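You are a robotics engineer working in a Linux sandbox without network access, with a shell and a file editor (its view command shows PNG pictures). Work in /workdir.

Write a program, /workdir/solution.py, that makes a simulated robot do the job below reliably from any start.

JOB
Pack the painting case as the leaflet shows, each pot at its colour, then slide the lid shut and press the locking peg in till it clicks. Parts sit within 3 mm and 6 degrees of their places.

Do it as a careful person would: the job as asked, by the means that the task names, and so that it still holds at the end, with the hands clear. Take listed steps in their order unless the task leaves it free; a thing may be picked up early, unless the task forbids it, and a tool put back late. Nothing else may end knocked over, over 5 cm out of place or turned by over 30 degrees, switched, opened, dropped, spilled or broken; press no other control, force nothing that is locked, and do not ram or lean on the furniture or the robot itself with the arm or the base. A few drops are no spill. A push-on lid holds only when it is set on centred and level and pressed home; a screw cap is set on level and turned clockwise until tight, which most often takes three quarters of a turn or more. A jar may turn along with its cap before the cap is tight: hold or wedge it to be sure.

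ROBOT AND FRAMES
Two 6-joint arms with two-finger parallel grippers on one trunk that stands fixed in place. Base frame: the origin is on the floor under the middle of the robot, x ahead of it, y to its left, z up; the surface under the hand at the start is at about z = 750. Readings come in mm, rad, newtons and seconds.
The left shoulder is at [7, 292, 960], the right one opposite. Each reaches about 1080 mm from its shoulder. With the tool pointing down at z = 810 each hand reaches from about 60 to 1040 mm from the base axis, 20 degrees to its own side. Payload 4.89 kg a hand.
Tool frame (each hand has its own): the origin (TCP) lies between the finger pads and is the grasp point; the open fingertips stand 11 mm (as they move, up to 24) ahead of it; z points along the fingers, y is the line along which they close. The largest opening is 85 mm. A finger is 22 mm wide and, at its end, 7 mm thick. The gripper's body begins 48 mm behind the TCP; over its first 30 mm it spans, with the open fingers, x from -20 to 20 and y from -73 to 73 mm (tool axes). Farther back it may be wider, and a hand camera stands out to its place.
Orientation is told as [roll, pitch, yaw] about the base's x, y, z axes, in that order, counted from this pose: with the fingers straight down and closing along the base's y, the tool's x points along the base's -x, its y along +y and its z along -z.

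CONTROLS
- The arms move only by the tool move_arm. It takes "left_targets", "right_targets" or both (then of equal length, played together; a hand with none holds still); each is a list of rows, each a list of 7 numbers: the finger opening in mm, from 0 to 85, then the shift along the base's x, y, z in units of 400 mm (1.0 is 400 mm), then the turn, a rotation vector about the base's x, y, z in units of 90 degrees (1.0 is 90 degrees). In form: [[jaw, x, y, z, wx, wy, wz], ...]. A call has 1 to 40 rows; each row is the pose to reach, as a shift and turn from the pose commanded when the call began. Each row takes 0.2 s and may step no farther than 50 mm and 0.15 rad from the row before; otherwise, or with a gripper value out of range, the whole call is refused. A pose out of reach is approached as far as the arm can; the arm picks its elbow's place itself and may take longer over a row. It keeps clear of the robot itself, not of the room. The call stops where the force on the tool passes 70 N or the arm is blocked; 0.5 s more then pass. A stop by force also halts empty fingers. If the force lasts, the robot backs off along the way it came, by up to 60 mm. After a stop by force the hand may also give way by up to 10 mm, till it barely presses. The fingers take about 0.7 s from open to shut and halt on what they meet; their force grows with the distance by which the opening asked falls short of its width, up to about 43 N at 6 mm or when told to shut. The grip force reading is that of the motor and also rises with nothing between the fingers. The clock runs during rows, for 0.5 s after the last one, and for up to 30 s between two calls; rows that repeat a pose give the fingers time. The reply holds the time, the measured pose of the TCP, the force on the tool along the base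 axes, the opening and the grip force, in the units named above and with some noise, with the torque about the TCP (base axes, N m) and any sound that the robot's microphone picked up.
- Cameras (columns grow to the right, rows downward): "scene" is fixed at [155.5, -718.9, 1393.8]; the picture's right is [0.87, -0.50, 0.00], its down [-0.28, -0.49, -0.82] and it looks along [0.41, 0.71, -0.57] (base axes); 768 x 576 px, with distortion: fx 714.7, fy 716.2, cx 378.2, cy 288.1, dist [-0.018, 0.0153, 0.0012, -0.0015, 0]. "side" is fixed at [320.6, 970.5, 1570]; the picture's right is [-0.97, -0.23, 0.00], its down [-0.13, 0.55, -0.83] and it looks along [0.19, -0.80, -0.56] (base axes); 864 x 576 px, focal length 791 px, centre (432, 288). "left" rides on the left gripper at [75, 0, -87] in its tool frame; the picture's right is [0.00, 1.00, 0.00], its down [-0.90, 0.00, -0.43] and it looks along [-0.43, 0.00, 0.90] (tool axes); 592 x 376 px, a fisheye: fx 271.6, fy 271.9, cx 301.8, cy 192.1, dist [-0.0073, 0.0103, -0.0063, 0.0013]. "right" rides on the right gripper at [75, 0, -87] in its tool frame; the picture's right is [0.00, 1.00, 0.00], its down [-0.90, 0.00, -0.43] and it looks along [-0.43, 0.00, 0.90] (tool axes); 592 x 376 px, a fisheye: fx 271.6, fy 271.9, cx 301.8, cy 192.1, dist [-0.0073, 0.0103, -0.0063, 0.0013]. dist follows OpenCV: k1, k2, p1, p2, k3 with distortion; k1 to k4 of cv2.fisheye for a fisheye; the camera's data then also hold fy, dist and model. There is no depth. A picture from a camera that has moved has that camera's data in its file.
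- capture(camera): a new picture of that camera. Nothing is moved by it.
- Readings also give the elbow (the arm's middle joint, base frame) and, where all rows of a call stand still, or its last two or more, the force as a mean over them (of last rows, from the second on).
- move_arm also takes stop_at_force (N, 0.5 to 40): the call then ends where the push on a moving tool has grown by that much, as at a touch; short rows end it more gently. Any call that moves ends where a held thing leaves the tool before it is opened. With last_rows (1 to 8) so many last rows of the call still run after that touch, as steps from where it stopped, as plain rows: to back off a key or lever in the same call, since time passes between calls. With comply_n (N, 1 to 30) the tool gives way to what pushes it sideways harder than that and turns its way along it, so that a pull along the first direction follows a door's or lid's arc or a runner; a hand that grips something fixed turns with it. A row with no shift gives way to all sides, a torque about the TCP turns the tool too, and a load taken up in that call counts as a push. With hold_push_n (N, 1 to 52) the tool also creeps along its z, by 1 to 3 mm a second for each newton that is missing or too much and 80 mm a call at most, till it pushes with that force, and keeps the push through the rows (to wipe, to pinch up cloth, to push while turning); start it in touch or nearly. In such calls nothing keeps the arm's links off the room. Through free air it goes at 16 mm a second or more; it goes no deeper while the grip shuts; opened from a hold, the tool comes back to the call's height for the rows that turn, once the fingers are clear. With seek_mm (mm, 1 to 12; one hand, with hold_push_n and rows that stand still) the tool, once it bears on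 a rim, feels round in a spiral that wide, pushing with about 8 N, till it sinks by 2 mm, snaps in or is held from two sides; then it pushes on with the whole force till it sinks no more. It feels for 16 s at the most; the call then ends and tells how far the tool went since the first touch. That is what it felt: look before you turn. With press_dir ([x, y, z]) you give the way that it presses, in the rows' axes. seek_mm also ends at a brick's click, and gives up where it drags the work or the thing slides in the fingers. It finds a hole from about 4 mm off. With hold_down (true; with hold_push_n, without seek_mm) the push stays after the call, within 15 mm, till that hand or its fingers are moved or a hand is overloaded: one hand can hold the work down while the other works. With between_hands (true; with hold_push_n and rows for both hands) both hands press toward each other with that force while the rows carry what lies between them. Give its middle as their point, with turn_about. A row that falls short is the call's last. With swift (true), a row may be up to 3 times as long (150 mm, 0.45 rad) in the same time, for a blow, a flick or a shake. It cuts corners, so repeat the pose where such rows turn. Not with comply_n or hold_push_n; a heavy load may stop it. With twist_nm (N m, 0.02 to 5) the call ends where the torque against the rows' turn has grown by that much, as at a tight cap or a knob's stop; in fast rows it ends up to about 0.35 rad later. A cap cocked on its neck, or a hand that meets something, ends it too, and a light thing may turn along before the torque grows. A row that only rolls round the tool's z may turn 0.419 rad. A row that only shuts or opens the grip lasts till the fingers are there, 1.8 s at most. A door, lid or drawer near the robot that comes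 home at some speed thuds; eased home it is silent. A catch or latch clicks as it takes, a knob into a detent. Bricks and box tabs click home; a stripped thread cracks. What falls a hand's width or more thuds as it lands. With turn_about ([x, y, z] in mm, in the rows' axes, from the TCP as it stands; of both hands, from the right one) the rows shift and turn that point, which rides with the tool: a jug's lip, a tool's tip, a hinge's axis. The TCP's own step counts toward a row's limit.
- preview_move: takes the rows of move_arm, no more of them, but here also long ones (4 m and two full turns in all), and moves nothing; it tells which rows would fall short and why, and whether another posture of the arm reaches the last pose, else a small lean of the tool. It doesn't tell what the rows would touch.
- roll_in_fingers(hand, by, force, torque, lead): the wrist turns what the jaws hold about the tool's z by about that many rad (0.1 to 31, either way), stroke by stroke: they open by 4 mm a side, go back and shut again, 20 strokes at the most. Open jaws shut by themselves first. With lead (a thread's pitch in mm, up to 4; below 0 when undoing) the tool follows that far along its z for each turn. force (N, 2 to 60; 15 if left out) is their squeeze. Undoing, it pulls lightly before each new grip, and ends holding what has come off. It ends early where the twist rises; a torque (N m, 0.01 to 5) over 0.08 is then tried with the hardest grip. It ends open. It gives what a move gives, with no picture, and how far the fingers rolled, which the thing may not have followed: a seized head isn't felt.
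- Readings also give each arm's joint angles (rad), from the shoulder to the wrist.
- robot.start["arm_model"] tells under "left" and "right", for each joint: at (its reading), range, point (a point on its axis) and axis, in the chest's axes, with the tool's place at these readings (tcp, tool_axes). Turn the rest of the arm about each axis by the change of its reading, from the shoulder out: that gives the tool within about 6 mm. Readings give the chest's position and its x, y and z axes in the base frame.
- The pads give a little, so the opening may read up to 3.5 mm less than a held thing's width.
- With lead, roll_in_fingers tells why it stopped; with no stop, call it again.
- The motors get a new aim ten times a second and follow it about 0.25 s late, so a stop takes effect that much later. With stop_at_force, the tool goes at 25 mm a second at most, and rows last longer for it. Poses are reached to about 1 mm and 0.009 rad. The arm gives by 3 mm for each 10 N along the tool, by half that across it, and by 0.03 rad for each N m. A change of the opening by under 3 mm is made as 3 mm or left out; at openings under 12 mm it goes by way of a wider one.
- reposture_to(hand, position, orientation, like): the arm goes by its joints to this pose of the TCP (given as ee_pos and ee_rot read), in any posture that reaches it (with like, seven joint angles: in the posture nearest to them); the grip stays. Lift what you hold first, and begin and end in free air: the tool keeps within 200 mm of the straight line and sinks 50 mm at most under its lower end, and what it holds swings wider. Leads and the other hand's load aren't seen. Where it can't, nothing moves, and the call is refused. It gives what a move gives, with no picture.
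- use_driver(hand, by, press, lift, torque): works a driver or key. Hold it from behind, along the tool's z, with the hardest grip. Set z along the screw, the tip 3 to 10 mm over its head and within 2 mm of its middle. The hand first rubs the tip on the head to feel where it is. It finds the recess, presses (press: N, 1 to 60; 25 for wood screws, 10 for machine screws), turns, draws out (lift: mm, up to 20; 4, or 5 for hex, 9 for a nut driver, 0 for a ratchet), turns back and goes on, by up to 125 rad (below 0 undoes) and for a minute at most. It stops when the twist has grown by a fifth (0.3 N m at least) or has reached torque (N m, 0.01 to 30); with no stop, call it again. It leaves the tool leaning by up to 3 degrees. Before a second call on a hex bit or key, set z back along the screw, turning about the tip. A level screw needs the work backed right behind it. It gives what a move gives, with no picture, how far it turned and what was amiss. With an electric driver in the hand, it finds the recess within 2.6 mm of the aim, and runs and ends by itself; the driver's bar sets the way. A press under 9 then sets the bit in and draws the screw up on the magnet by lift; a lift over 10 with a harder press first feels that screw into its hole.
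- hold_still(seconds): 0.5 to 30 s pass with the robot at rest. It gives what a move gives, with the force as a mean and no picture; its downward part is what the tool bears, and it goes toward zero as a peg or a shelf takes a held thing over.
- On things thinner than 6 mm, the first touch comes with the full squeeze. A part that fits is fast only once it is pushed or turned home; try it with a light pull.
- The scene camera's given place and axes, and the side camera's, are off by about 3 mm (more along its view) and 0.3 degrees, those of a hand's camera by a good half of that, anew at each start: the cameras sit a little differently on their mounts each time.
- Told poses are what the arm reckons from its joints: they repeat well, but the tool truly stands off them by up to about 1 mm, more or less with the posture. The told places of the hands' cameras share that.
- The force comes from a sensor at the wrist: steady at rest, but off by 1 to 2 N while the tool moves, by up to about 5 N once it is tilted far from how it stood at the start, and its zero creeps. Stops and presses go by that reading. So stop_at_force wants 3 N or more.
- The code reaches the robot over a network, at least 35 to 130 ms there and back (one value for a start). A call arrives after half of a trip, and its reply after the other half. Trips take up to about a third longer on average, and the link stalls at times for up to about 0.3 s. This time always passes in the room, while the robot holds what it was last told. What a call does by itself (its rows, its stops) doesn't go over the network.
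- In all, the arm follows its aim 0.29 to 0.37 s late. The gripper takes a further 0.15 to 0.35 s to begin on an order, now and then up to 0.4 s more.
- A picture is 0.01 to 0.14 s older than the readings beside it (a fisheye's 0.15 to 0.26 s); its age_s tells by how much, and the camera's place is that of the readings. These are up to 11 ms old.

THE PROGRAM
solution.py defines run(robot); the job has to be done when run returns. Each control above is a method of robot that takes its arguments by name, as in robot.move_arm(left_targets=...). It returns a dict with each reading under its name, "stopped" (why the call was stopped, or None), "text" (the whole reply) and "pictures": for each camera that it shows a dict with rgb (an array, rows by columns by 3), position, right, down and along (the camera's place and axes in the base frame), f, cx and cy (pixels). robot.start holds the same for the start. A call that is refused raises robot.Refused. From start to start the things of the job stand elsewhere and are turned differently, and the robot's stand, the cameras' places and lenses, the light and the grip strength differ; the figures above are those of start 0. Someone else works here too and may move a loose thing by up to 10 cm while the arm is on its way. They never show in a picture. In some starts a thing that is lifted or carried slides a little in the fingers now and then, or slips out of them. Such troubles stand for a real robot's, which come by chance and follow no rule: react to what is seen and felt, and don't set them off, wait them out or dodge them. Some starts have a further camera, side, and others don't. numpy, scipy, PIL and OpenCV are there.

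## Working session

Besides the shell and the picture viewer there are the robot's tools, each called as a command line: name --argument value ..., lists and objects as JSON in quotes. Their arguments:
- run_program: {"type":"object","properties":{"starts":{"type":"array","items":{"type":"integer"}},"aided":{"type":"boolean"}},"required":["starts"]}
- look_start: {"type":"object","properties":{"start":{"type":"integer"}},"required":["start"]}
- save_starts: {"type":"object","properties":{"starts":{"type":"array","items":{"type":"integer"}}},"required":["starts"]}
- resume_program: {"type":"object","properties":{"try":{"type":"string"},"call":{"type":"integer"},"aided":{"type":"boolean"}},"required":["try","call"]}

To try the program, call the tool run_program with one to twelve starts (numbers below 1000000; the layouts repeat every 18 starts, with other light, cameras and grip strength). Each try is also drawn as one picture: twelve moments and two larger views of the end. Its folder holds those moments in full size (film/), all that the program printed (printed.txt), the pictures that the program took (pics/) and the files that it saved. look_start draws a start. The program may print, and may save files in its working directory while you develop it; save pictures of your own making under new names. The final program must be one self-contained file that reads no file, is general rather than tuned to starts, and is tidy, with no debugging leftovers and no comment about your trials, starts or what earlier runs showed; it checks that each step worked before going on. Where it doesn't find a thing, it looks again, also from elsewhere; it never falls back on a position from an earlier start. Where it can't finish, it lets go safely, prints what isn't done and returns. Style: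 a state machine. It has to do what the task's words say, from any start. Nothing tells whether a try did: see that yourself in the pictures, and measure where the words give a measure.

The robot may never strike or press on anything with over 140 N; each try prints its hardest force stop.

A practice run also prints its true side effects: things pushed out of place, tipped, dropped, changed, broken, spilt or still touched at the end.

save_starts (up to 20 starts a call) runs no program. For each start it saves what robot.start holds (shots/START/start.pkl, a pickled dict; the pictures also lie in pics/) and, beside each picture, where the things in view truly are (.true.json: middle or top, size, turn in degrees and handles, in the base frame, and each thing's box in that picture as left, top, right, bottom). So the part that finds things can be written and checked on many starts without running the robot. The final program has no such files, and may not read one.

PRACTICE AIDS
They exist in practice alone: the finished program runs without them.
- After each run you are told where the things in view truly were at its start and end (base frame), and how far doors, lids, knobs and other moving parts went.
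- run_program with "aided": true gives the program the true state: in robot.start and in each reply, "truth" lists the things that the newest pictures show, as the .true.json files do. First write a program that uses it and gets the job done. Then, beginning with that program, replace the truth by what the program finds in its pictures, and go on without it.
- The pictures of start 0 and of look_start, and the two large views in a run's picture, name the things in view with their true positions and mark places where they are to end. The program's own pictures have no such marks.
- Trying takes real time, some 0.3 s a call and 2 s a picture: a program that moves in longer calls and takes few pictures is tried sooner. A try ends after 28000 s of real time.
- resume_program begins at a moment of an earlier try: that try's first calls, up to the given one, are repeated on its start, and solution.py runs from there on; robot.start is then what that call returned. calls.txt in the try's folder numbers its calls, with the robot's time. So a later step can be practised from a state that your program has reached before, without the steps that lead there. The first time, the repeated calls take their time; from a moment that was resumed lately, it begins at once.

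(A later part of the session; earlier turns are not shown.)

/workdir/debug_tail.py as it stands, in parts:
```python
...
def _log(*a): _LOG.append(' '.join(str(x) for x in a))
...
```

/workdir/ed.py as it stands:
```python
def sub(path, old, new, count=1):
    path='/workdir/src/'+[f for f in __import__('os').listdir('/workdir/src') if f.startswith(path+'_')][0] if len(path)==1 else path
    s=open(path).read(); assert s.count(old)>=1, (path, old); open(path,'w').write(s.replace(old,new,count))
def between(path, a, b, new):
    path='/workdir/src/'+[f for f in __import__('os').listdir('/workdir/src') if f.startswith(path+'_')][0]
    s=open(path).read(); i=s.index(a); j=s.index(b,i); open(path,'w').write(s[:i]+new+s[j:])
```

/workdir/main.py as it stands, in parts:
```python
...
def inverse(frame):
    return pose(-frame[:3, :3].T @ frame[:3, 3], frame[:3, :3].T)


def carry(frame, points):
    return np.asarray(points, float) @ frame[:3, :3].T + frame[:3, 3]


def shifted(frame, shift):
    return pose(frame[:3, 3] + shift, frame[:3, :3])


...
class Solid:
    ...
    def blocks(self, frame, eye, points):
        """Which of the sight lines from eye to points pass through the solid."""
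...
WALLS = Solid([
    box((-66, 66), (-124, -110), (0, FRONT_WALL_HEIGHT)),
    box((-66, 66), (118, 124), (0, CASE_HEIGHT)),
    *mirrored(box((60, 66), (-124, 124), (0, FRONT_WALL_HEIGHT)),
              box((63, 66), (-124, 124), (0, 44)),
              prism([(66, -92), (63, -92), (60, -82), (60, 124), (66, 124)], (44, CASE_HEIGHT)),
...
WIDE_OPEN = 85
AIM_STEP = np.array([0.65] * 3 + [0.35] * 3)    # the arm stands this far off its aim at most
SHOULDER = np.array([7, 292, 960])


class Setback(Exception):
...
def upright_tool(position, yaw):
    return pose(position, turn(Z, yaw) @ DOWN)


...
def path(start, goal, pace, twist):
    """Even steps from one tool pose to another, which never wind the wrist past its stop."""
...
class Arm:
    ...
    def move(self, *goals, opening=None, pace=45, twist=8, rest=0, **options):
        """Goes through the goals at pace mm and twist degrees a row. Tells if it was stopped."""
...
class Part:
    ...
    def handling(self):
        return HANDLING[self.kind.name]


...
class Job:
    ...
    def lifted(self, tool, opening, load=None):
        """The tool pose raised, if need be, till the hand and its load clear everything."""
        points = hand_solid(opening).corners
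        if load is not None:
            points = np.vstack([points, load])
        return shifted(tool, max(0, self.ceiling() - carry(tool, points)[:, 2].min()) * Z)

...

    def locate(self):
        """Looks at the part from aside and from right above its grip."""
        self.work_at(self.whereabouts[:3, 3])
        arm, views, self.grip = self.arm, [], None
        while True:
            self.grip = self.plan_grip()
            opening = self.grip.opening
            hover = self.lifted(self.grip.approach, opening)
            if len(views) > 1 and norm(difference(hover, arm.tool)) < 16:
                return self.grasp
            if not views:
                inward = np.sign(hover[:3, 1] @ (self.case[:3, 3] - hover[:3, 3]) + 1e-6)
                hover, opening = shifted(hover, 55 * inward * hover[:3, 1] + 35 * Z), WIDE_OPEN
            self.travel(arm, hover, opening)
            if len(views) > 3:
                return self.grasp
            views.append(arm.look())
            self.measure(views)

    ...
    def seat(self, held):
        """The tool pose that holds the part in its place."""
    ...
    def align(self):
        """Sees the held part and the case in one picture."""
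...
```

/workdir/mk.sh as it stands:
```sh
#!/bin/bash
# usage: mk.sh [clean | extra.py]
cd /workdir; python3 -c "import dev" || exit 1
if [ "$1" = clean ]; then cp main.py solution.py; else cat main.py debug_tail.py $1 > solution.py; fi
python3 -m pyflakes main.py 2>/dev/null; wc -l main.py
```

```bash
cd /workdir && ls runs | tail -12; grep -n "" runs/046*/log.txt | sed -n 1,140p | cut -c1-200; cat show.py replay.py
```

```text
041_start301954
041_start447781
041_start612039
041_start73108
041_start785526
041_start934872
042_start73108
043_start73108
044_start73108
045_start73108
046_start73108
047_start73108
1:> recover rib 
2:  #1 63.2 l1 p[ 15.7  194.59  93.85] r[ 0.29  0.63 -0.23] F[-0.6, -0.1, -0.2] T[0.02, -0.11, -0.01] w20.0   
3:  #2 65.4 l7 p[ 15.9  194.19 214.75] r[0.   0.   0.23] F[-0.6, -0.2, -0.4] T[0.04, -0.12, -0.01] w85.3   
4:  #3 capture left 
5:    best white 1 2 0.97 [-115.84  248.28   17.94] z[ 0.    1.   -0.01] x[ 0.   -0.01 -1.  ]
6:    best pink 1 1 0.9 [-145.95  -14.15    9.64] z[-0.    0.01  1.  ] x[ 1. -0.  0.]
7:    best brown 1 3 0.69 [ 15.29 178.04   7.2 ] z[-0.01 -1.   -0.02] x[ 1.   -0.01  0.03]
8:    best brown 1 4 0.83 [ 16.86 244.41   7.69] z[-0.01 -0.    1.  ] x[-1.    0.01 -0.01]
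9:    best brown 1 3 0.14 [126.71 105.82  -3.34] z[-1.   -0.05 -0.  ] x[ 0.05 -1.    0.01]
10:> search rib 
11:> locate rib 
12:  #4 71.8 l20 p[-41.8  144.49 111.65] r[ -2.29 -31.28  91.21] F[2.1, -0.7, -0.6] T[0.13, 0.21, 0.15] w85.3   
13:  #5 capture left 
14:    best brown 1 7 0.8 [ 16.42 178.29   9.5 ] z[-0.01 -0.99 -0.14] x[ 1.   -0.01  0.  ]
15:  #6 75.0 l6 p[ 16.1  137.99  76.75] r[ -0.52 -37.93  90.07] F[2.4, -0.6, -0.6] T[0.13, 0.2, 0.24] w62.4   
16:  #7 capture left 
17:    best brown 2 7 0.84 [ 16.34 177.21   8.79] z[ 0.01 -0.89 -0.45] x[ 1.    0.01 -0.01]
18:  #8 77.7 l1 p[ 15.9  137.99  81.05] r[ -0.52 -37.93  90.07] F[1.7, -0.8, -0.8] T[0.17, 0.13, 0.16] w62.4   
19:  #9 82.5 l20 p[ 65.2  186.79  80.65] r[ 0.11 22.   16.1 ] F[-1.4, -1.3, 0.6] T[0.17, -0.25, -0.05] w42.4   
20:  #10 capture left 
21:    best brown 3 3 0.74 [ 15.87 178.     8.44] z[-0.   -0.91 -0.42] x[ 1. -0. -0.]
22:  #11 87.5 l14 p[-33.9  186.49  79.95] r[  0.11 -21.89 -15.01] F[-0.8, 1.0, -0.9] T[-0.16, -0.2, -0.03] w42.4   
23:  #12 capture left 
24:    best brown 4 6 0.74 [ 15.77 178.04   8.24] z[-0.   -0.9  -0.44] x[ 1. -0. -0.]
25:> grasp rib 
26:  #13 93.6 l13 p[-17.2  182.79  26.45] r[  0.11 -21.89 -15.01] F[-1.1, 0.9, -0.8] T[-0.18, -0.21, -0.06] w42.4 {'stop_at_force': 5}  
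27:  #14 95.2 l1 p[-17.2  182.19  31.15] r[ -0.11 -22.52 -14.61] F[-2.5, -0.3, 10.1] T[-0.24, -0.31, 0.18] w11.1   
28:  #15 97.4 l1 p[-17.9  182.39  33.05] r[ -0.11 -22.8  -14.38] F[-0.5, 1.3, 0.1] T[-0.2, -0.1, -0.07] w42.4   
29:  #16 99.0 l4 p[-34.2  187.09  67.85] r[  0.   -22.12 -15.01] F[-0.1, 1.1, -0.9] T[-0.19, -0.09, -0.05] w42.4   
30:!! rib: the fingers did not close on it
31:> recover rib 
32:  #17 100.0 l1 p[-34.1  186.89  81.65] r[  0.   -22.12 -15.01] F[-1.1, 1.1, -1.2] T[-0.2, -0.25, -0.06] w42.4   
33:  #18 102.5 l9 p[ 15.   178.89 214.05] r[ 0.   -0.11  0.17] F[-1.0, -0.1, -0.3] T[0.01, -0.2, -0.01] w85.3   
34:  #19 capture left 
35:    best white 1 2 0.95 [-116.11  248.41   17.14] z[ 0.  1. -0.] x[ 0. -0. -1.]
36:    best pink 1 1 0.89 [-145.98  -14.19    9.02] z[-0.01  0.01  1.  ] x[ 1.   -0.    0.01]
37:    best brown 1 1 0.81 [ 16.52 165.7    3.01] z[-0.21 -0.98  0.01] x[ 0.98 -0.21 -0.06]
38:    best brown 1 4 0.82 [ 15.73 243.79  11.62] z[ 0.02 -0.02  1.  ] x[-1.   -0.    0.02]
39:    best brown 1 4 0.39 [125.7  110.36  10.94] z[-0.15 -0.    0.99] x[0.01 1.   0.  ]
40:> search rib 
41:> locate rib 
42:  #20 106.6 l8 p[  9.7  134.29 137.35] r[-17.99   0.   -11.8 ] F[-1.6, 0.5, 1.1] T[-0.06, -0.27, 0.08] w85.3   
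43:  #21 capture left 
44:    best brown 1 4 0.83 [ 17.14 165.95   4.58] z[-0.21 -0.98 -0.  ] x[ 0.98 -0.21 -0.07]
45:  #22 109.7 l6 p[ 21.2  185.69  85.35] r[-17.99   0.17 -11.92] F[-1.2, -0.4, 0.4] T[0.05, -0.21, 0.07] w42.9   
46:  #23 capture left 
47:    best brown 2 4 0.75 [ 15.93 165.87  10.14] z[-0.2  -0.98  0.05] x[ 0.97 -0.21 -0.11]
48:> grasp rib 
49:  #24 114.2 l12 p[ 17.5  172.19  29.35] r[-17.99   0.17 -11.92] F[-1.8, 0.5, 0.5] T[-0.06, -0.3, 0.1] w42.9 {'stop_at_force': 5}  
50:  #25 116.5 l1 p[ 17.5  172.09  29.35] r[-17.99   0.11 -11.92] F[-1.9, 0.1, 0.5] T[-0.01, -0.31, 0.1] w0.0   
51:  #26 118.0 l1 p[ 17.5  172.09  29.45] r[-17.99   0.11 -11.92] F[-2.0, 0.2, 0.5] T[-0.02, -0.31, 0.1] w43.5   
52:  #27 119.4 l3 p[ 20.   186.49  71.35] r[-17.99   0.11 -11.92] F[-1.5, 0.0, -0.4] T[-0.02, -0.24, 0.06] w43.5   
53:!! rib: the fingers did not close on it
54:> recover rib 
55:  #28 120.4 l1 p[ 20.2  185.99  84.65] r[-17.99   0.11 -11.92] F[-1.9, 0.4, -0.2] T[-0.08, -0.28, 0.07] w43.5   
56:  #29 122.8 l8 p[ 16.2  167.29 214.35] r[0.   0.11 0.34] F[-0.9, -0.6, 0.0] T[0.08, -0.16, -0.01] w85.3   
57:  #30 capture left 
58:    best white 1 2 0.97 [-115.84  248.35   17.56] z[ 0.  1. -0.] x[ 0. -0. -1.]
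59:    best brown 1 2 0.8 [ 13.73 149.72   1.48] z[-0.08 -1.   -0.  ] x[ 1.   -0.08 -0.01]
60:    best brown 1 4 0.82 [ 16.12 244.13  10.67] z[ 0.02 -0.01  1.  ] x[-1.    0.    0.02]
61:    best brown 1 4 0.36 [124.14 107.63  13.77] z[-0.15  0.07  0.99] x[ 0.06  1.   -0.07]
62:> search rib 
63:> locate rib 
64:  #31 127.0 l7 p[-27.9  121.09 137.25] r[-17.82   0.    -4.53] F[-1.5, 0.3, -0.3] T[-0.08, -0.24, 0.08] w85.3   
65:  #32 capture left 
66:    best brown 1 4 0.75 [ 16.6  150.27  -1.18] z[-0.08 -1.   -0.02] x[ 1.   -0.08 -0.  ]
67:  #33 130.3 l6 p[ -7.4  173.49  85.25] r[-17.99   0.17  -4.13] F[-1.3, 0.3, 0.4] T[-0.05, -0.21, 0.04] w32.7   
68:  #34 capture left 
69:    best brown 2 6 0.73 [ 14.66 150.13   2.38] z[-0.08 -1.   -0.04] x[ 1.   -0.08 -0.02]
70:> grasp rib 
71:  #35 135.9 l13 p[-24.   159.29  28.75] r[-17.99   0.29  -4.58] F[-1.9, 0.3, 0.4] T[-0.04, -0.31, 0.09] w32.7 {'stop_at_force': 5}  
72:  #36 137.5 l1 p[-24.   159.29  28.75] r[-17.99   0.29  -4.58] F[-1.5, 0.2, 0.7] T[-0.01, -0.26, 0.07] w0.0   
73:  #37 138.9 l1 p[-24.   159.29  28.75] r[-17.99   0.29  -4.58] F[-1.5, -0.3, 0.2] T[0.04, -0.26, 0.07] w32.7   
74:  #38 140.2 l3 p[-22.9  173.09  71.75] r[-18.11   0.23  -4.47] F[-1.3, -0.2, 0.6] T[0.05, -0.22, 0.05] w32.7   
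75:!! rib: the fingers did not close on it
76:> recover rib 
77:  #39 141.2 l1 p[-23.   173.29  84.35] r[-17.99   0.23  -4.47] F[-0.9, -0.3, -0.1] T[0.03, -0.16, 0.05] w32.7   
78:  #40 143.6 l8 p[ 15.   150.99 214.05] r[ 0.17 -0.11  0.17] F[-0.5, -0.2, 0.1] T[0.03, -0.13, -0.04] w85.3   
79:  #41 capture left 
80:    best white 1 2 0.96 [-115.81  248.88   16.27] z[ 0.  1. -0.] x[ 0. -0. -1.]
81:    best brown 1 4 0.79 [ 14.73 141.44   0.6 ] z[ 0.07 -1.   -0.01] x[ 1.    0.07 -0.01]
82:    best brown 1 4 0.84 [ 15.88 244.47   9.96] z[-0.   -0.01  1.  ] x[-1.    0.01 -0.  ]
83:    best brown 1 4 0.39 [131.32 109.64   1.99] z[-0.12 -0.05  0.99] x[-0.01  1.    0.04]
84:> search rib 
85:> locate rib 
86:  #42 150.7 l20 p[-36.9  104.99 112.35] r[  0.63 -30.31  94.02] F[1.6, -1.0, -0.1] T[0.17, 0.15, 0.1] w85.3   
87:  #43 capture left 
88:    best brown 1 2 0.0 [ 14.73 141.44   0.6 ] z[ 0.07 -1.   -0.01] x[ 1.    0.07 -0.01]
89:!! rib: it is not where it was last seen
90:> recover rib 
91:  #44 156.2 l20 p[ 14.8  142.79 214.25] r[-0.11 -0.11  0.11] F[0.0, 0.2, -0.2] T[-0.04, -0.05, -0.03] w85.3   
92:  #45 capture left 
93:    best white 1 2 0.96 [-116.2   249.16   16.32] z[0. 1. 0.] x[-0.  0. -1.]
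94:    best brown 1 1 0.74 [ 14.37 141.45   1.06] z[ 0.07 -1.    0.02] x[ 1.    0.07 -0.01]
95:    best brown 1 4 0.81 [ 15.83 244.75   9.95] z[ 0.01 -0.02  1.  ] x[-1.    0.    0.01]
96:    best brown 1 4 0.34 [124.13 107.92  13.78] z[-0.16  0.03  0.99] x[-0.04 -1.    0.02]
97:> search rib 
98:  #46 159.7 l7 p[ 29.5  240.59 214.55] r[-0.11 -0.11  0.11] F[-0.9, 0.2, -0.4] T[-0.04, -0.18, -0.01] w85.3   
99:  #47 capture left 
100:    best white 1 1 0.95 [-115.97  248.1    18.18] z[0. 1. 0.] x[ 0.  0. -1.]
101:    best brown 1 3 0.79 [ 13.73 139.84   3.97] z[ 0.07 -1.    0.04] x[ 1.    0.07 -0.02]
102:    best brown 1 4 0.85 [ 16.42 243.56   7.88] z[ 0.03 -0.01  1.  ] x[ 1.   -0.01 -0.03]
103:    best brown 1 2 0.26 [-171.17  523.9     4.6 ] z[ 0. -0.  1.] x[-0.17  0.99  0.  ]
104:    best brown 1 4 0.47 [124.7  108.55  13.06] z[-0.2   0.02  0.98] x[-0.03 -1.    0.01]
105:  #48 163.4 l7 p[-75.   220.99 214.35] r[-0.11 -0.11  0.11] F[-0.1, 0.0, -0.5] T[0.0, -0.06, 0.0] w85.3   
106:  #49 capture left 
107:    best white 1 2 0.96 [-167.57  247.99   17.82] z[ 0.  1. -0.] x[ 0. -0. -1.]
108:    best white 1 2 0.96 [-115.33  247.77   17.68] z[ 0.    1.   -0.01] x[ 0.   -0.01 -1.  ]
109:    best pink 1 2 0.9 [-146.    -14.69    9.9 ] z[ 0. -0.  1.] x[ 1. -0. -0.]
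110:    best brown 1 3 0.78 [ 17.26 139.04  -1.25] z[ 0.08 -1.    0.01] x[1.   0.08 0.01]
111:    best brown 1 4 0.48 [-214.61   68.62   12.92] z[-0.02 -0.01  1.  ] x[-0.   -1.   -0.01]
112:    best brown 1 4 0.78 [ 16.85 243.38   9.25] z[ 0.01 -0.01  1.  ] x[ 1.   -0.   -0.01]
113:  #50 168.1 l9 p[-74.6    1.19 213.95] r[-0.11 -0.17  0.11] F[-0.5, -0.1, 0.4] T[0.02, -0.1, -0.03] w85.3   
114:  #51 capture left 
115:    best red 1 4 0.9 [ -73.73 -235.42   12.95] z[0.   0.06 1.  ] x[ 0.99 -0.1   0.  ]
116:    best yellow 1 4 0.91 [ -65.99 -186.6    15.34] z[-0.02  0.05  1.  ] x[1.   0.04 0.01]
117:    best yellow 1 2 0.18 [-223.3  -194.01    9.27] z[-0.08 -1.    0.  ] x[-0. -0. -1.]
118:    best green 1 4 0.9 [  -6.9  -207.82   12.14] z[-0.02  0.04  1.  ] x[0.99 0.14 0.01]
119:    best white 1 2 0.96 [-167.02  250.89   16.07] z[ 0.  1. -0.] x[ 0. -0. -1.]
120:    best white 1 2 0.95 [-114.3   250.63   16.06] z[ 0.  1. -0.] x[-0. -0. -1.]
121:    best pink 1 1 0.78 [-145.36  -13.44   11.47] z[0. 0. 1.] x[ 1. -0. -0.]
122:    best brown 1 4 0.37 [-216.28   41.07    2.33] z[ 0.2  -0.01  0.98] x[-0.   -1.   -0.01]
123:    best brown 1 4 0.49 [-239.72 -242.09    4.13] z[0.01 0.01 1.  ] x[-0.02 -1.    0.01]
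124:    best brown 1 3 0.89 [ 18.1  247.06   8.48] z[-0.01 -0.    1.  ] x[ 1.   -0.02  0.01]
125:    best brown 1 4 0.5 [  6.55 141.3   12.24] z[ 0. -0. -1.] x[-1.   -0.07 -0.  ]
126:    best brown 1 3 0.45 [124.71  91.97  12.96] z[-0.08 -0.03  1.  ] x[-0.01  1.    0.03]
127:    best brass 1 2 0.83 [-214.28 -196.57   14.89] z[-0.02 -0.01  1.  ] x[1.   0.1  0.02]
128:  #52 174.0 l10 p[-170.1   220.39  214.15] r[ 0.   -0.11  0.11] F[-0.1, -0.3, -0.3] T[0.04, -0.07, 0.0] w85.3   
129:  #53 capture left 
130:    best white 1 2 0.96 [-167.23  247.74   17.93] z[ 0.01  1.   -0.01] x[ 0.   -0.01 -1.  ]
131:    best white 1 2 0.92 [-115.14  247.69   17.75] z[ 0.01  1.   -0.01] x[-0.   -0.01 -1.  ]
132:    best white 1 1 0.29 [-205.27  285.48    4.3 ] z[ 0.   -1.    0.01] x[-0.01 -0.01 -1.  ]
133:    best pink 1 1 0.86 [-146.01  -15.22    8.95] z[-0.01 -0.    1.  ] x[ 1.   -0.01  0.01]
134:    best brown 1 4 0.35 [-226.45   76.59    8.72] z[ 0.   -0.01  1.  ] x[-0.1  -1.   -0.01]
135:    best brown 1 3 0.81 [ 13.05 141.12   3.32] z[ 0.07 -1.    0.01] x[ 1.    0.07 -0.01]
136:    best brown 1 4 0.35 [-248.03  250.79   10.23] z[-0.01  0.    1.  ] x[-0.02 -1.    0.  ]
137:    best brown 1 4 0.82 [ 17.23 243.02   9.94] z[ 0.02 -0.01  1.  ] x[ 1.   -0.   -0.02]
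138:  #54 178.4 l9 p[-169.5     0.89  213.95] r[ 0.   -0.17  0.11] F[-0.6, 0.8, -0.5] T[-0.13, -0.12, -0.01] w85.3   
139:  #55 capture left 
140:    best red 1 4 0.93 [ -72.51 -236.4    12.13] z[-0.02  0.04  1.  ] x[ 1.   -0.07  0.02]
"""show.py RUN:CALL ... : pictures with the fits made on them, using the run's own code"""
from replay import *
import re
def own_replay(run,upto=None,hook=None):
    m=types.ModuleType('sol'); sys.modules['sol']=m
    exec(open(f'/workdir/runs/{run}/solution.py').read(),m.__dict__)
    holder={}; old=m.__dict__.get('_prepare')
    def prep(job):
        holder.update(job=job)
        if old: old(job)
        if hook: hook(m,job)
    m._prepare=prep
    import io,contextlib
    with contextlib.redirect_stdout(io.StringIO()):
        try: m.run(Fake(run,upto),save=False)
        except End: pass
    return m,holder['job']
if __name__=='__main__':
    T=[]
    for a in sys.argv[1:]:
        run,n=a.split(':'); V={x:v for x,b,v,t in views_of(run)}
        for n in n.split(','):
            im=canvas(V[int(n)],1); label(im,f'{run[-2:]} {n}'); T.append(im)
    T+=[T[0]*0]*(len(T)%2)
    cv2.imwrite('a.png',np.vstack([np.hstack(T[i:i+2]) for i in range(0,len(T),2)]))
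"""offline replay of a recorded run (as long as the calls have the same kind)"""
import sys,pickle,types,numpy as np
import dev
from dev import *
class End(BaseException): pass
class Fake:
    class Refused(Exception): pass
    def __init__(s,run,upto=None):
        s.start,s.calls=pickle.load(open(f'/workdir/runs/{run}/rec.pkl','rb')); s.i=0; s.upto=upto or len(s.calls)
    def __getattr__(s,name):
        def g(**kw):
            if s.i>=s.upto: raise End()
            n,k,r=s.calls[s.i]
            if n!=name or set(k)!=set(kw): print('diverged at',s.i+1,name,n); raise End()
            s.i+=1
            if isinstance(r,str): raise s.Refused(r)
            return r
        return g
def replay(run,upto=None,extra=''):
    g={'__name__':'sol'}; m=types.ModuleType('sol'); sys.modules['sol']=m
    exec(open('/workdir/main.py').read()+open('/workdir/debug_tail.py').read()+extra,m.__dict__)
    holder={}
    m._prepare=lambda job: holder.update(job=job)
    try: m.run(Fake(run,upto),save=False)
    except End: pass
    return m,holder['job']
def views_of(run,mounts=None):
    """all captures of a run as (call number, View, truth)"""
    start,calls=pickle.load(open(f'/workdir/runs/{run}/rec.pkl','rb')); rd=dict(start); out=[]
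    arms={s:Arm(None,s,rd) for s in('left','right')}
    if mounts:
        for s in arms: arms[s].mount=mounts[s]
    for i,(n,k,r) in enumerate(calls):
        if isinstance(r,str): continue
        if n=='capture':
            if k['camera'] in arms: out.append((i+1,k['camera'],arms[k['camera']].view(r['pictures'][k['camera']]),r.get('truth')))
        else: rd.update(r)
    return out
```

```bash
cd /workdir && cat > e.py <<'EOF'
from ed import *
sub('g', """SHOULDER = np.array([7, 292, 960])
""", """SHOULDER = np.array([7, 292, 960])
CAMERA = np.array([75, 0, -87])                 # in the tool's axes
""")
sub('i', """            if not views:
                inward = np.sign(hover[:3, 1] @ (self.case[:3, 3] - hover[:3, 3]) + 1e-6)
                hover, opening = shifted(hover, 55 * inward * hover[:3, 1] + 35 * Z), WIDE_OPEN
""", """            if not views:
                hover, opening = self.vantage(hover), WIDE_OPEN
""")
sub('i', """    def locate(self):
""", """    def vantage(self, hover):
        \"\"\"A pose beside this one to see the part from, or another if the case is in the way.\"\"\"
        points = carry(self.whereabouts, self.part.kind.whole.edges)
        inward = np.sign(hover[:3, 1] @ (self.case[:3, 3] - hover[:3, 3]) + 1e-6)
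        options = [shifted(hover, 55 * inward * hover[:3, 1] + 35 * Z),
                   *(upright_tool(points.mean(0) + 110 * Z, yaw) for yaw in (0, 90, -90))]
        return min(options, key=lambda tool: max(
            0.4, WALLS.blocks(self.case, carry(tool, CAMERA), points).mean()))

    def locate(self):
""")
EOF
python3 e.py && ./mk.sh && cat > drop2.py <<'EOF'

# lets parts fall close beside the case's outer walls or near the rib holders
DROP_P = dict(rib=.75, pot=.3, candle=.5, brush=.5, lid=0, peg=.8)
def _prepare(job):
    rng = np.random.default_rng(int(np.asarray(job.robot.start['pictures']['left']['rgb'], int).sum()))
    done = set(); align = job.align
    def w():
        part, arm = job.part, job.arm
        if part not in done and (done.add(part) or rng.random() < DROP_P[part.kind.name]):
            load = job.load(); seat = job.seat(job.held)
            spot = shifted(seat, job.case[:3, :2] @ part.handling.inspect)
            a, b = (job.lifted(t, arm.width, load) for t in (arm.tool, spot))
            steps = [*path(a, b, 4, 8)]
            def out(t):
                x, y, _ = carry(inverse(job.case), t[:3, 3]); return max(abs(x) - 66, abs(y) - 124)
            want = rng.uniform(2, 30)
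            k = int(np.argmin([abs(out(t) - want) for t in steps]))
            arm.move(a, pace=12); arm.move(steps[k], pace=25)
            arm.gripped_width = None
            arm.move(opening=arm.width + 10); arm.move(opening=0)
            _log('!! INJECTED', part.name, k, len(steps)); return job.recover
        return align()
    job.align = w
EOF
./mk.sh drop2.py; cat drops.py
```

```text
1903 main.py
1903 main.py
"""for each drop in the runs: how many surveys till it was sighted, first measured pose, number of setbacks till packed"""
import glob,re,sys
for f in sorted(sum([glob.glob(f'runs/{a}*/log.txt') for a in sys.argv[1:]],[])):
    L=open(f).read().split('\n'); run=f.split('/')[1]
    for i,l in enumerate(L):
        if 'INJECTED' in l or 'slipped' in l:
            caps=[];j=i+1
            while j<len(L) and not L[j].startswith('> locate'):
                m=re.match(r'  #(\d+) capture',L[j]); caps+=[m[1]] if m else []; j+=1
            k=j;best=''
            while k<len(L) and not L[k].startswith(('> grasp','> recover')):
                if 'best' in L[k]: best=L[k]
                k+=1
            seq=[]
            while k<len(L) and not L[k].startswith('> note_packed') and 'INJECTED' not in L[k] and 'slipped' not in L[k]:
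                if L[k].startswith('!!'): seq.append(L[k].split(': ')[-1][:22])
                if L[k].startswith(('> set_down','> drag','> withdraw')): seq.append(L[k].split()[1])
                k+=1
            m=re.search(r'best \w+ (\d) \d+ ([\d.]+) \[(.*?)\] z\[(.*?)\] x\[(.*?)\]',best)
            name=re.sub(r'!! |INJECTED |: it.*| \d+ \d+','',l)
            print(run[:3]+run[9:],name,'real' if 'slipped' in l else '',f'#{caps[0] if caps else ""}x{len(caps)}',m and (m[2],[round(float(v)) for v in m[3].split()],'zz',m[4].split()[2],'xz',m[5].split()[2]),seq or '')
```

run_program --starts '[111,112,113,114,115,116]'

```text
start 111: the program ran to its end; ended at 629 s after 322 calls; force stops 0; side effects: none; picture: runs/048_start111/film.png
truly, at the start (base frame, mm): notched rib middle [730.0, 175.0, 772.0], turned -90.0 degrees; notched rib middle [730.0, 225.0, 772.0], turned -90.0 degrees; blank candle middle [547.0, 229.0, 778.0], turned 0.0 degrees; blank candle middle [599.0, 229.0, 778.0], turned 0.0 degrees; kit brush middle [785.0, -264.0, 777.0], turned 180.0 degrees; red paint pot middle [656.0, -291.0, 774.0], turned 165.0 degrees; green paint pot middle [698.0, -180.0, 774.0], turned 142.0 degrees; blue paint pot middle [715.0, -275.0, 774.0], turned -90.0 degrees; yellow paint pot middle [647.0, -246.0, 774.0], turned 98.0 degrees; sliding lid middle [570.0, -33.0, 777.0], turned -90.0 degrees; locking peg middle [586.0, -186.0, 775.0], turned 17.0 degrees; painting case middle [715.0, -19.0, 783.0], turned -90.0 degrees; case kit board middle [670.0, -15.0, 764.0], turned -90.0 degrees
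truly, at the end (base frame, mm): notched rib middle [715.0, -85.0, 777.0], turned -90.0 degrees; notched rib middle [714.0, -19.0, 777.0], turned 90.0 degrees; blank candle middle [680.0, -56.0, 784.0], turned -180.0 degrees; blank candle middle [750.0, -55.0, 784.0], turned 0.0 degrees; kit brush middle [715.0, -53.0, 785.0], turned -180.0 degrees; red paint pot middle [739.0, 79.0, 779.0], turned 166.0 degrees; green paint pot middle [739.0, 45.0, 779.0], turned 143.0 degrees; blue paint pot middle [691.0, 79.0, 779.0], turned -90.0 degrees; yellow paint pot middle [691.0, 45.0, 779.0], turned 99.0 degrees; sliding lid middle [714.0, -20.0, 808.0], turned -90.0 degrees; locking peg middle [715.0, -134.0, 802.0], turned -129.0 degrees; painting case middle [715.0, -17.0, 783.0], turned -90.0 degrees; case kit board middle [670.0, -14.0, 764.0], turned -90.0 degrees; tea towel middle [922.0, 600.0, 753.0], its own corners [[1036.0, 767.0, 751.0], [1031.0, 765.0, 753.0], [1032.0, 758.0, 754.0], [1032.0, 754.0, 756.0]], 26% lying open
169 candle: it is not where it was last seen
247 lid: it slipped out of the fingers
322 The case is packed, shut and locked.
calls 322 cpu 46

start 112: the program ran to its end; ended at 577 s after 283 calls; force stops 0; side effects: none; picture: runs/048_start112/film.png
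truly, at the start (base frame, mm): notched rib middle [730.0, 125.0, 772.0], turned -90.0 degrees; notched rib middle [730.0, 175.0, 772.0], turned -90.0 degrees; blank candle middle [547.0, 179.0, 778.0], turned 0.0 degrees; blank candle middle [599.0, 179.0, 778.0], turned 0.0 degrees; kit brush middle [786.0, -314.0, 777.0], turned -180.0 degrees; red paint pot middle [590.0, -327.0, 774.0], turned -164.0 degrees; green paint pot middle [690.0, -241.0, 774.0], turned 51.0 degrees; blue paint pot middle [719.0, -424.0, 774.0], turned 149.0 degrees; yellow paint pot middle [613.0, -238.0, 774.0], turned 16.0 degrees; sliding lid middle [570.0, -83.0, 777.0], turned -90.0 degrees; locking peg middle [491.0, -289.0, 766.0], turned -7.0 degrees; painting case middle [715.0, -69.0, 783.0], turned -90.0 degrees; case kit board middle [670.0, -65.0, 764.0], turned -90.0 degrees
truly, at the end (base frame, mm): notched rib middle [715.0, -135.0, 777.0], turned -90.0 degrees; notched rib middle [715.0, -68.0, 777.0], turned 90.0 degrees; blank candle middle [680.0, -104.0, 784.0], turned 180.0 degrees; blank candle middle [750.0, -105.0, 784.0], turned 0.0 degrees; kit brush middle [715.0, -103.0, 785.0], turned 180.0 degrees; red paint pot middle [739.0, 29.0, 779.0], turned -164.0 degrees; green paint pot middle [739.0, -4.0, 779.0], turned 51.0 degrees; blue paint pot middle [691.0, 29.0, 779.0], turned 148.0 degrees; yellow paint pot middle [691.0, -5.0, 779.0], turned 15.0 degrees; sliding lid middle [714.0, -70.0, 808.0], turned -90.0 degrees; locking peg middle [715.0, -183.0, 802.0], turned -8.0 degrees; painting case middle [715.0, -66.0, 783.0], turned -90.0 degrees; case kit board middle [670.0, -63.0, 764.0], turned -90.0 degrees; tea towel middle [921.0, 550.0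, 753.0], its own corners [[1035.0, 717.0, 751.0], [1031.0, 716.0, 753.0], [1032.0, 709.0, 754.0], [1032.0, 704.0, 756.0]], 26% lying open
283 The case is packed, shut and locked.
calls 283 cpu 38

start 113: the program ran to its end; ended at 490 s after 255 calls; force stops 0; side effects: none; picture: runs/048_start113/film.png
truly, at the start (base frame, mm): notched rib middle [630.0, 175.0, 772.0], turned -90.0 degrees; notched rib middle [630.0, 225.0, 772.0], turned -90.0 degrees; blank candle middle [447.0, 229.0, 778.0], turned 0.0 degrees; blank candle middle [499.0, 229.0, 778.0], turned 0.0 degrees; kit brush middle [686.0, -264.0, 777.0], turned -180.0 degrees; red paint pot middle [501.0, -353.0, 774.0], turned -174.0 degrees; green paint pot middle [569.0, -174.0, 774.0], turned -109.0 degrees; blue paint pot middle [653.0, -304.0, 774.0], turned 175.0 degrees; yellow paint pot middle [491.0, -261.0, 774.0], turned -134.0 degrees; sliding lid middle [470.0, -33.0, 777.0], turned -90.0 degrees; locking peg middle [423.0, -212.0, 775.0], turned -151.0 degrees; painting case middle [615.0, -19.0, 783.0], turned -90.0 degrees; case kit board middle [570.0, -15.0, 764.0], turned -90.0 degrees; case leaflet middle [889.0, -25.0, 883.0], turned -88.0 degrees
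truly, at the end (base frame, mm): notched rib middle [616.0, -87.0, 777.0], turned -90.0 degrees; notched rib middle [616.0, -21.0, 777.0], turned -90.0 degrees; blank candle middle [532.0, 44.0, 770.0], turned -175.0 degrees; blank candle middle [651.0, -57.0, 784.0], turned 0.0 degrees; kit brush middle [686.0, -264.0, 777.0], turned -180.0 degrees; red paint pot middle [640.0, 78.0, 779.0], turned -174.0 degrees; green paint pot middle [640.0, 43.0, 779.0], turned -108.0 degrees; blue paint pot middle [592.0, 76.0, 779.0], turned -124.0 degrees; yellow paint pot middle [592.0, 43.0, 779.0], turned -134.0 degrees; sliding lid middle [463.0, -34.0, 777.0], turned -86.0 degrees; locking peg middle [423.0, -212.0, 775.0], turned -151.0 degrees; painting case middle [616.0, -19.0, 783.0], turned -90.0 degrees; case kit board middle [570.0, -15.0, 764.0], turned -90.0 degrees; tea towel middle [821.0, 600.0, 753.0], its own corners [[935.0, 767.0, 751.0], [931.0, 765.0, 753.0], [932.0, 759.0, 754.0], [932.0, 754.0, 756.0]], 26% lying open
177 candle: it is not where it was last seen
194 candle: it is not where it was last seen
252 Stopping: the candle could not be put in its place
255 Not in place: candle, brush, lid, peg
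calls 255 cpu 60

start 114: the program ran to its end; ended at 414 s after 182 calls; force stops 0; side effects: none; picture: runs/048_start114/film.png
truly, at the start (base frame, mm): notched rib middle [530.0, 75.0, 772.0], turned -90.0 degrees; notched rib middle [530.0, 125.0, 772.0], turned -90.0 degrees; blank candle middle [347.0, 129.0, 778.0], turned 0.0 degrees; blank candle middle [399.0, 129.0, 778.0], turned 0.0 degrees; kit brush middle [586.0, -364.0, 777.0], turned -180.0 degrees; red paint pot middle [492.0, -371.0, 774.0], turned 4.0 degrees; green paint pot middle [524.0, -278.0, 774.0], turned -177.0 degrees; blue paint pot middle [552.0, -466.0, 774.0], turned 115.0 degrees; yellow paint pot middle [435.0, -322.0, 774.0], turned -22.0 degrees; sliding lid middle [370.0, -133.0, 777.0], turned -90.0 degrees; locking peg middle [327.0, -334.0, 775.0], turned 25.0 degrees; painting case middle [515.0, -119.0, 783.0], turned -90.0 degrees; case leaflet middle [787.0, -69.0, 883.0], turned -87.0 degrees; case kit board middle [470.0, -115.0, 764.0], turned -90.0 degrees
truly, at the end (base frame, mm): notched rib middle [516.0, -186.0, 777.0], turned -90.0 degrees; notched rib middle [533.0, 11.0, 776.0], turned -90.0 degrees; blank candle middle [347.0, 129.0, 778.0], turned 0.0 degrees; blank candle middle [399.0, 129.0, 778.0], turned 0.0 degrees; kit brush middle [586.0, -364.0, 777.0], turned -180.0 degrees; red paint pot middle [492.0, -371.0, 774.0], turned 4.0 degrees; green paint pot middle [524.0, -278.0, 774.0], turned -177.0 degrees; blue paint pot middle [552.0, -466.0, 774.0], turned 115.0 degrees; yellow paint pot middle [435.0, -322.0, 774.0], turned -22.0 degrees; sliding lid middle [370.0, -133.0, 777.0], turned -90.0 degrees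; locking peg middle [327.0, -334.0, 775.0], turned 25.0 degrees; painting case middle [516.0, -119.0, 783.0], turned -90.0 degrees; case kit board middle [470.0, -115.0, 764.0], turned -90.0 degrees; tea towel middle [721.0, 500.0, 753.0], its own corners [[836.0, 667.0, 751.0], [831.0, 665.0, 753.0], [832.0, 659.0, 754.0], [832.0, 654.0, 756.0]], 26% lying open
144 rib: it is not where it was last seen
168 rib: it is not where it was last seen
178 Stopping: the rib could not be put in its place
182 Not in place: rib, blue pot, red pot, yellow pot, green pot, candle, candle, brush, lid, peg
calls 182 cpu 63

start 115: the program ran to its end; ended at 557 s after 305 calls; force stops 0; side effects: none; picture: runs/048_start115/film.png
truly, at the start (base frame, mm): notched rib middle [630.0, 275.0, 772.0], turned -90.0 degrees; notched rib middle [630.0, 325.0, 772.0], turned -90.0 degrees; blank candle middle [447.0, 329.0, 778.0], turned 0.0 degrees; blank candle middle [499.0, 329.0, 778.0], turned 0.0 degrees; kit brush middle [685.0, -164.0, 777.0], turned 180.0 degrees; red paint pot middle [567.0, -273.0, 774.0], turned 31.0 degrees; green paint pot middle [603.0, -82.0, 774.0], turned 117.0 degrees; blue paint pot middle [607.0, -196.0, 774.0], turned 42.0 degrees; yellow paint pot middle [528.0, -154.0, 774.0], turned 107.0 degrees; sliding lid middle [470.0, 67.0, 777.0], turned -90.0 degrees; locking peg middle [408.0, -163.0, 775.0], turned 27.0 degrees; painting case middle [615.0, 81.0, 783.0], turned -90.0 degrees; case kit board middle [570.0, 85.0, 764.0], turned -90.0 degrees; case leaflet middle [876.0, 25.0, 883.0], turned -97.0 degrees
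truly, at the end (base frame, mm): notched rib middle [614.0, 16.0, 777.0], turned -90.0 degrees; notched rib middle [614.0, 82.0, 777.0], turned 90.0 degrees; blank candle middle [650.0, 45.0, 784.0], turned 0.0 degrees; blank candle middle [579.0, 46.0, 784.0], turned 180.0 degrees; kit brush middle [615.0, 48.0, 785.0], turned -180.0 degrees; red paint pot middle [639.0, 179.0, 779.0], turned 32.0 degrees; green paint pot middle [639.0, 147.0, 779.0], turned 117.0 degrees; blue paint pot middle [590.0, 179.0, 779.0], turned 41.0 degrees; yellow paint pot middle [590.0, 146.0, 779.0], turned 107.0 degrees; sliding lid middle [615.0, 81.0, 808.0], turned -90.0 degrees; locking peg middle [615.0, -33.0, 802.0], turned 41.0 degrees; painting case middle [615.0, 84.0, 783.0], turned -90.0 degrees; case kit board middle [570.0, 87.0, 764.0], turned -90.0 degrees; tea towel middle [822.0, 700.0, 753.0], its own corners [[936.0, 867.0, 751.0], [931.0, 865.0, 753.0], [932.0, 858.0, 754.0], [932.0, 854.0, 756.0]], 26% lying open
173 candle: it is not where it was last seen
305 The case is packed, shut and locked.
calls 305 cpu 48

start 116: the program ran to its end; ended at 266 s after 120 calls; force stops 0; side effects: none; picture: runs/048_start116/film.png
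truly, at the start (base frame, mm): notched rib middle [530.0, 225.0, 772.0], turned -90.0 degrees; notched rib middle [530.0, 275.0, 772.0], turned -90.0 degrees; blank candle middle [347.0, 279.0, 778.0], turned 0.0 degrees; blank candle middle [399.0, 279.0, 778.0], turned 0.0 degrees; kit brush middle [585.0, -214.0, 777.0], turned 180.0 degrees; red paint pot middle [392.0, -212.0, 774.0], turned 134.0 degrees; green paint pot middle [501.0, -131.0, 774.0], turned -46.0 degrees; blue paint pot middle [528.0, -287.0, 774.0], turned 93.0 degrees; yellow paint pot middle [396.0, -134.0, 774.0], turned 80.0 degrees; sliding lid middle [370.0, 17.0, 777.0], turned -90.0 degrees; locking peg middle [295.0, -176.0, 766.0], turned 165.0 degrees; case leaflet middle [785.0, 97.0, 883.0], turned -88.0 degrees; painting case middle [515.0, 31.0, 783.0], turned -90.0 degrees; case kit board middle [470.0, 35.0, 764.0], turned -90.0 degrees
truly, at the end (base frame, mm): notched rib middle [516.0, -37.0, 777.0], turned -90.0 degrees; notched rib middle [532.0, 160.0, 776.0], turned -89.0 degrees; blank candle middle [347.0, 279.0, 778.0], turned 0.0 degrees; blank candle middle [399.0, 279.0, 778.0], turned 0.0 degrees; kit brush middle [585.0, -214.0, 777.0], turned 180.0 degrees; red paint pot middle [392.0, -212.0, 774.0], turned 134.0 degrees; green paint pot middle [501.0, -131.0, 774.0], turned -46.0 degrees; blue paint pot middle [528.0, -287.0, 774.0], turned 93.0 degrees; yellow paint pot middle [396.0, -134.0, 774.0], turned 80.0 degrees; sliding lid middle [370.0, 17.0, 777.0], turned -90.0 degrees; locking peg middle [295.0, -176.0, 766.0], turned 165.0 degrees; painting case middle [515.0, 31.0, 783.0], turned -90.0 degrees; case kit board middle [470.0, 35.0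, 764.0], turned -90.0 degrees; tea towel middle [722.0, 650.0, 753.0], its own corners [[836.0, 817.0, 751.0], [831.0, 815.0, 753.0], [832.0, 808.0, 754.0], [832.0, 804.0, 756.0]], 26% lying open
62 rib: it is not where it was last seen
84 rib: it is not where it was last seen
97 rib: the fingers did not close on it
116 Stopping: the rib could not be put in its place
120 Not in place: rib, blue pot, red pot, yellow pot, green pot, candle, candle, brush, lid, peg
calls 120 cpu 52
```

```bash
cd /workdir && python3 drops.py 048 | cut -c1-230; awk '/INJECTED rib/{c++} c>=1' runs/048_start116/log.txt | grep -v "best \(white\|pink\|red\|green\|yellow\|blue\|brass\|purple\)" | sed -n 1,75p | cut -c1-170
```

```text
048111 rib  #51x1 ('0.79', [17, 137, 13], 'zz', '1.', 'xz', '0.01') ['drag', 'set_down']
048111 candle  #167x1 ('0.48', [-67, 168, 16], 'zz', '0.06', 'xz', '-1.') 
048111 lid real #250x1 ('0.78', [-145, -15, 10], 'zz', '1.', 'xz', '-0.') 
048111 peg  #283x1 ('0.86', [-151, -155, 14], 'zz', '-1.', 'xz', '-0.01') ['set_down']
048112 rib  #51x1 ('0.86', [18, 133, 16], 'zz', '1.', 'xz', '-0.08') ['drag', 'set_down']
048112 candle  #183x1 ('0.88', [-91, 84, 23], 'zz', '-0.01', 'xz', '-1.') ['set_down']
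048113 rib  #51x1 ('0.76', [18, 153, 14], 'zz', '1.', 'xz', '-0.03') 
048113 candle  #160x1 ('0.83', [-77, 62, 20], 'zz', '-0.', 'xz', '-0.97') ['drag', 'it is not where it was', 'drag', 'it is not where it was', 'drag', 'it is not where it was', 'it is not where it was', 'it is not where it was', '
048114 rib  #35x1 ('0.82', [16, 146, 14], 'zz', '-1.', 'xz', '0.04') ['set_down', 'set_down', 'set_down']
048114 rib  #111x1 ('0.88', [19, 130, 20], 'zz', '1.', 'xz', '0.02') ['drag', 'drag', 'drag', 'it is not where it was', 'drag', 'drag', 'it is not where it was', 'drag', 'the rib could not be p', 'rib, blue pot, red pot']
048115 rib  #51x1 ('0.77', [16, 145, 11], 'zz', '1.', 'xz', '-0.') ['drag', 'set_down']
048115 candle  #171x1 ('0.43', [-77, 146, 13], 'zz', '-0.', 'xz', '-1.') 
048115 peg  #284x2 ('0.86', [-1, -186, 16], 'zz', '1.', 'xz', '-0.01') 
048116 rib  #51x1 ('0.81', [20, 130, 8], 'zz', '-1.', 'xz', '-0.07') ['drag', 'it is not where it was', 'drag', 'drag', 'it is not where it was', 'the fingers did not cl', 'drag', 'drag', 'the rib could not be p', 'rib, blue pot, 
!! INJECTED rib 28 56
> recover rib 
  #49 96.8 l1 p[ 20.09 129.08  92.84] r[-0.29  0.11  0.4 ] F[-0.3, 0.2, -0.7] T[-0.03, -0.02, -0.01] w20.0   
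  #50 98.9 l7 p[ 19.99 128.88 213.14] r[ 0.23 -0.23  0.4 ] F[-0.1, -0.3, -1.2] T[0.05, -0.01, 0.0] w85.1   
  #51 capture left 
    best brown 1 4 0.83 [ 20.33 127.92  10.76] z[0.01 0.01 1.  ] x[-1.   -0.    0.01]
> search rib 
> locate rib 
  #52 103.7 l7 p[ 21.19 127.78 115.34] r[-0.17 -0.17 -0.11] F[-0.7, 0.1, -0.4] T[-0.01, -0.09, 0.01] w85.1   
  #53 capture left 
    best brown 1 6 0.77 [ 18.88 129.69  18.55] z[0.01 0.   1.  ] x[-1.   -0.01  0.01]
  #54 107.0 l5 p[ 19.79 129.68  81.34] r[0.  0.4 0.8] F[-0.2, -0.2, -0.6] T[0.05, -0.03, 0.0] w22.6   
  #55 capture left 
    best brown 2 10 0.81 [ 20.06 129.7    7.52] z[-0.07  0.   -1.  ] x[ 1.    0.01 -0.07]
> grasp rib 
> drag rib 
  #56 113.7 l13 p[ 21.29 144.08  77.94] r[ 0.    0.23 90.3 ] F[0.0, -0.7, -0.8] T[0.1, -0.01, 0.0] w0.0   
  #57 118.4 l20 p[ 21.49 143.68  30.04] r[ 0.    0.23 90.24] F[0.4, -0.6, -0.5] T[0.1, 0.06, 0.0] w0.0 {'stop_at_force': 4}  
  #58 119.7 l3 p[ 21.29 143.68  29.24] r[ 0.    0.23 90.24] F[-0.1, -0.6, -0.7] T[0.09, -0.02, 0.01] w0.0   
  #59 123.2 l14 p[ 20.29 177.78  28.54] r[ 0.    0.23 90.24] F[-0.4, -0.5, -1.0] T[0.07, -0.06, -0.01] w0.0 {'stop_at_force': 8}  
> search rib 
> locate rib 
  #60 124.6 l2 p[ 20.29 178.08  78.14] r[ 0.    0.23 90.24] F[-0.3, -0.2, -0.8] T[0.04, -0.05, -0.01] w0.0   
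  #61 128.5 l16 p[ 26.59  96.18 114.24] r[0.06 3.72 0.8 ] F[-0.7, 0.1, -1.2] T[-0.01, -0.08, -0.01] w85.1   
  #62 capture left 
    best brown 1 2 0.0 [ 20.85 151.14   6.89] z[ 0.07 -0.    1.  ] x[ 1.    0.01 -0.07]
!! rib: it is not where it was last seen
> recover rib 
  #63 130.8 l7 p[ 20.59 151.68 213.44] r[0.  0.  0.4] F[-0.2, -0.5, -1.3] T[0.07, -0.04, 0.0] w85.1   
  #64 capture left 
    best brown 1 4 0.75 [ 16.79 128.34  19.08] z[-0.04  0.08  1.  ] x[-1.   -0.   -0.04]
> search rib 
> locate rib 
  #65 136.2 l7 p[ 17.79 127.48 123.44] r[ 0.11  0.11 -0.23] F[0.0, -0.5, -0.4] T[0.07, -0.01, 0.0] w85.1   
  #66 capture left 
    best brown 1 6 0.7 [ 18.76 129.38  17.21] z[-0.03  0.    1.  ] x[-1.   -0.01 -0.03]
  #67 139.6 l5 p[ 17.79 129.28  79.84] r[-0.11 -1.6   0.92] F[-0.1, -0.3, -0.7] T[0.05, -0.02, -0.01] w22.6   
  #68 capture left 
    best brown 2 10 0.81 [ 20.03 129.66   7.96] z[-0.06  0.01 -1.  ] x[-1.   -0.01  0.06]
> grasp rib 
> drag rib 
  #69 146.3 l13 p[ 20.79 143.58  78.84] r[-0.11  0.11 90.3 ] F[-0.6, -0.6, -0.5] T[0.1, -0.09, 0.0] w0.0   
  #70 151.0 l20 p[ 21.39 143.28  30.74] r[-0.11  0.11 90.18] F[-0.4, -0.1, -0.1] T[0.02, -0.07, 0.01] w0.0 {'stop_at_force': 4}  
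  #71 152.3 l3 p[ 21.19 143.48  29.64] r[-0.11  0.11 90.18] F[-0.2, -0.1, -0.4] T[0.03, -0.03, 0.02] w0.0   
  #72 155.8 l14 p[ 20.79 177.78  29.24] r[-0.11  0.17 90.3 ] F[-0.1, -0.7, -0.7] T[0.09, -0.02, -0.01] w0.0 {'stop_at_force': 8}  
> search rib 
> locate rib 
  #73 157.1 l2 p[ 20.89 177.68  78.24] r[-0.11  0.11 90.18] F[-1.1, -0.4, -1.2] T[0.05, -0.15, 0.0] w0.0   
  #74 161.0 l16 p[ 25.59  96.08 114.24] r[0.52 3.27 0.97] F[-0.6, -0.1, -0.9] T[0.01, -0.07, -0.01] w85.1   
  #75 capture left 
    best brown 1 7 0.85 [ 17.4  130.01  17.99] z[-0.05 -0.04  1.  ] x[-1.   -0.01 -0.05]
  #76 164.4 l6 p[ 15.59 127.48  80.74] r[ 2.29 -2.92  0.97] F[-0.2, -0.3, -0.7] T[0.06, -0.04, 0.0] w21.8   
  #77 capture left 
    best brown 2 11 0.8 [ 17.87 129.77  16.04] z[-0.09 -0.01  1.  ] x[-1.   -0.01 -0.09]
> grasp rib 
> drag rib 
  #78 170.7 l13 p[ 18.79 143.18  79.04] r[ 0.   0.  90.3] F[-0.9, -0.5, -1.1] T[0.08, -0.14, -0.01] w0.0   
  #79 174.6 l16 p[ 19.09 143.58  38.64] r[ 0.   -0.11 90.3 ] F[-1.0, -0.3, -0.3] T[0.04, -0.15, 0.01] w0.0 {'stop_at_force': 4}  
  #80 175.9 l3 p[ 18.79 143.58  37.64] r[ 0.   -0.11 90.3 ] F[-0.7, -0.3, -0.4] T[0.04, -0.11, 0.01] w0.0   
  #81 179.4 l14 p[ 18.59 177.78  37.64] r[ 0.   0.  90.3] F[-0.1, -0.7, -1.0] T[0.1, -0.03, 0.0] w0.0 {'stop_at_force': 8}  
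> search rib 
> locate rib 
  #82 180.5 l2 p[ 18.29 177.98  78.64] r[-0.11 -0.11 90.3 ] F[-0.6, -0.1, -1.6] T[0.01, -0.08, 0.0] w0.0   
  #83 184.4 l16 p[ 14.09  95.58 114.24] r[ 0.57 -5.39  0.69] F[0.0, 0.0, -0.9] T[0.01, -0.01, 0.0] w85.1   
  #84 capture left 
    best brown 1 2 0.0 [ 18.7  152.22  13.71] z[-0.09 -0.01  1.  ] x[-1.    0.   -0.09]
!! rib: it is not where it was last seen
> recover rib 
  #85 186.8 l7 p[ 18.89 151.08 213.04] r[0.   0.11 0.57] F[-0.2, -0.2, -1.3] T[0.02, -0.04, 0.0] w85.1   
  #86 capture left 
    best brown 1 4 0.66 [ 17.92 128.5   16.74] z[-0.04  0.07  1.  ] x[-1.   -0.01 -0.04]
> search rib 
> locate rib 
  #87 191.2 l7 p[ 19.39 128.08 121.24] r[-0.11  0.    0.11] F[-0.3, 0.3, -0.5] T[-0.05, -0.04, 0.0] w85.1   
  #88 capture left 
```

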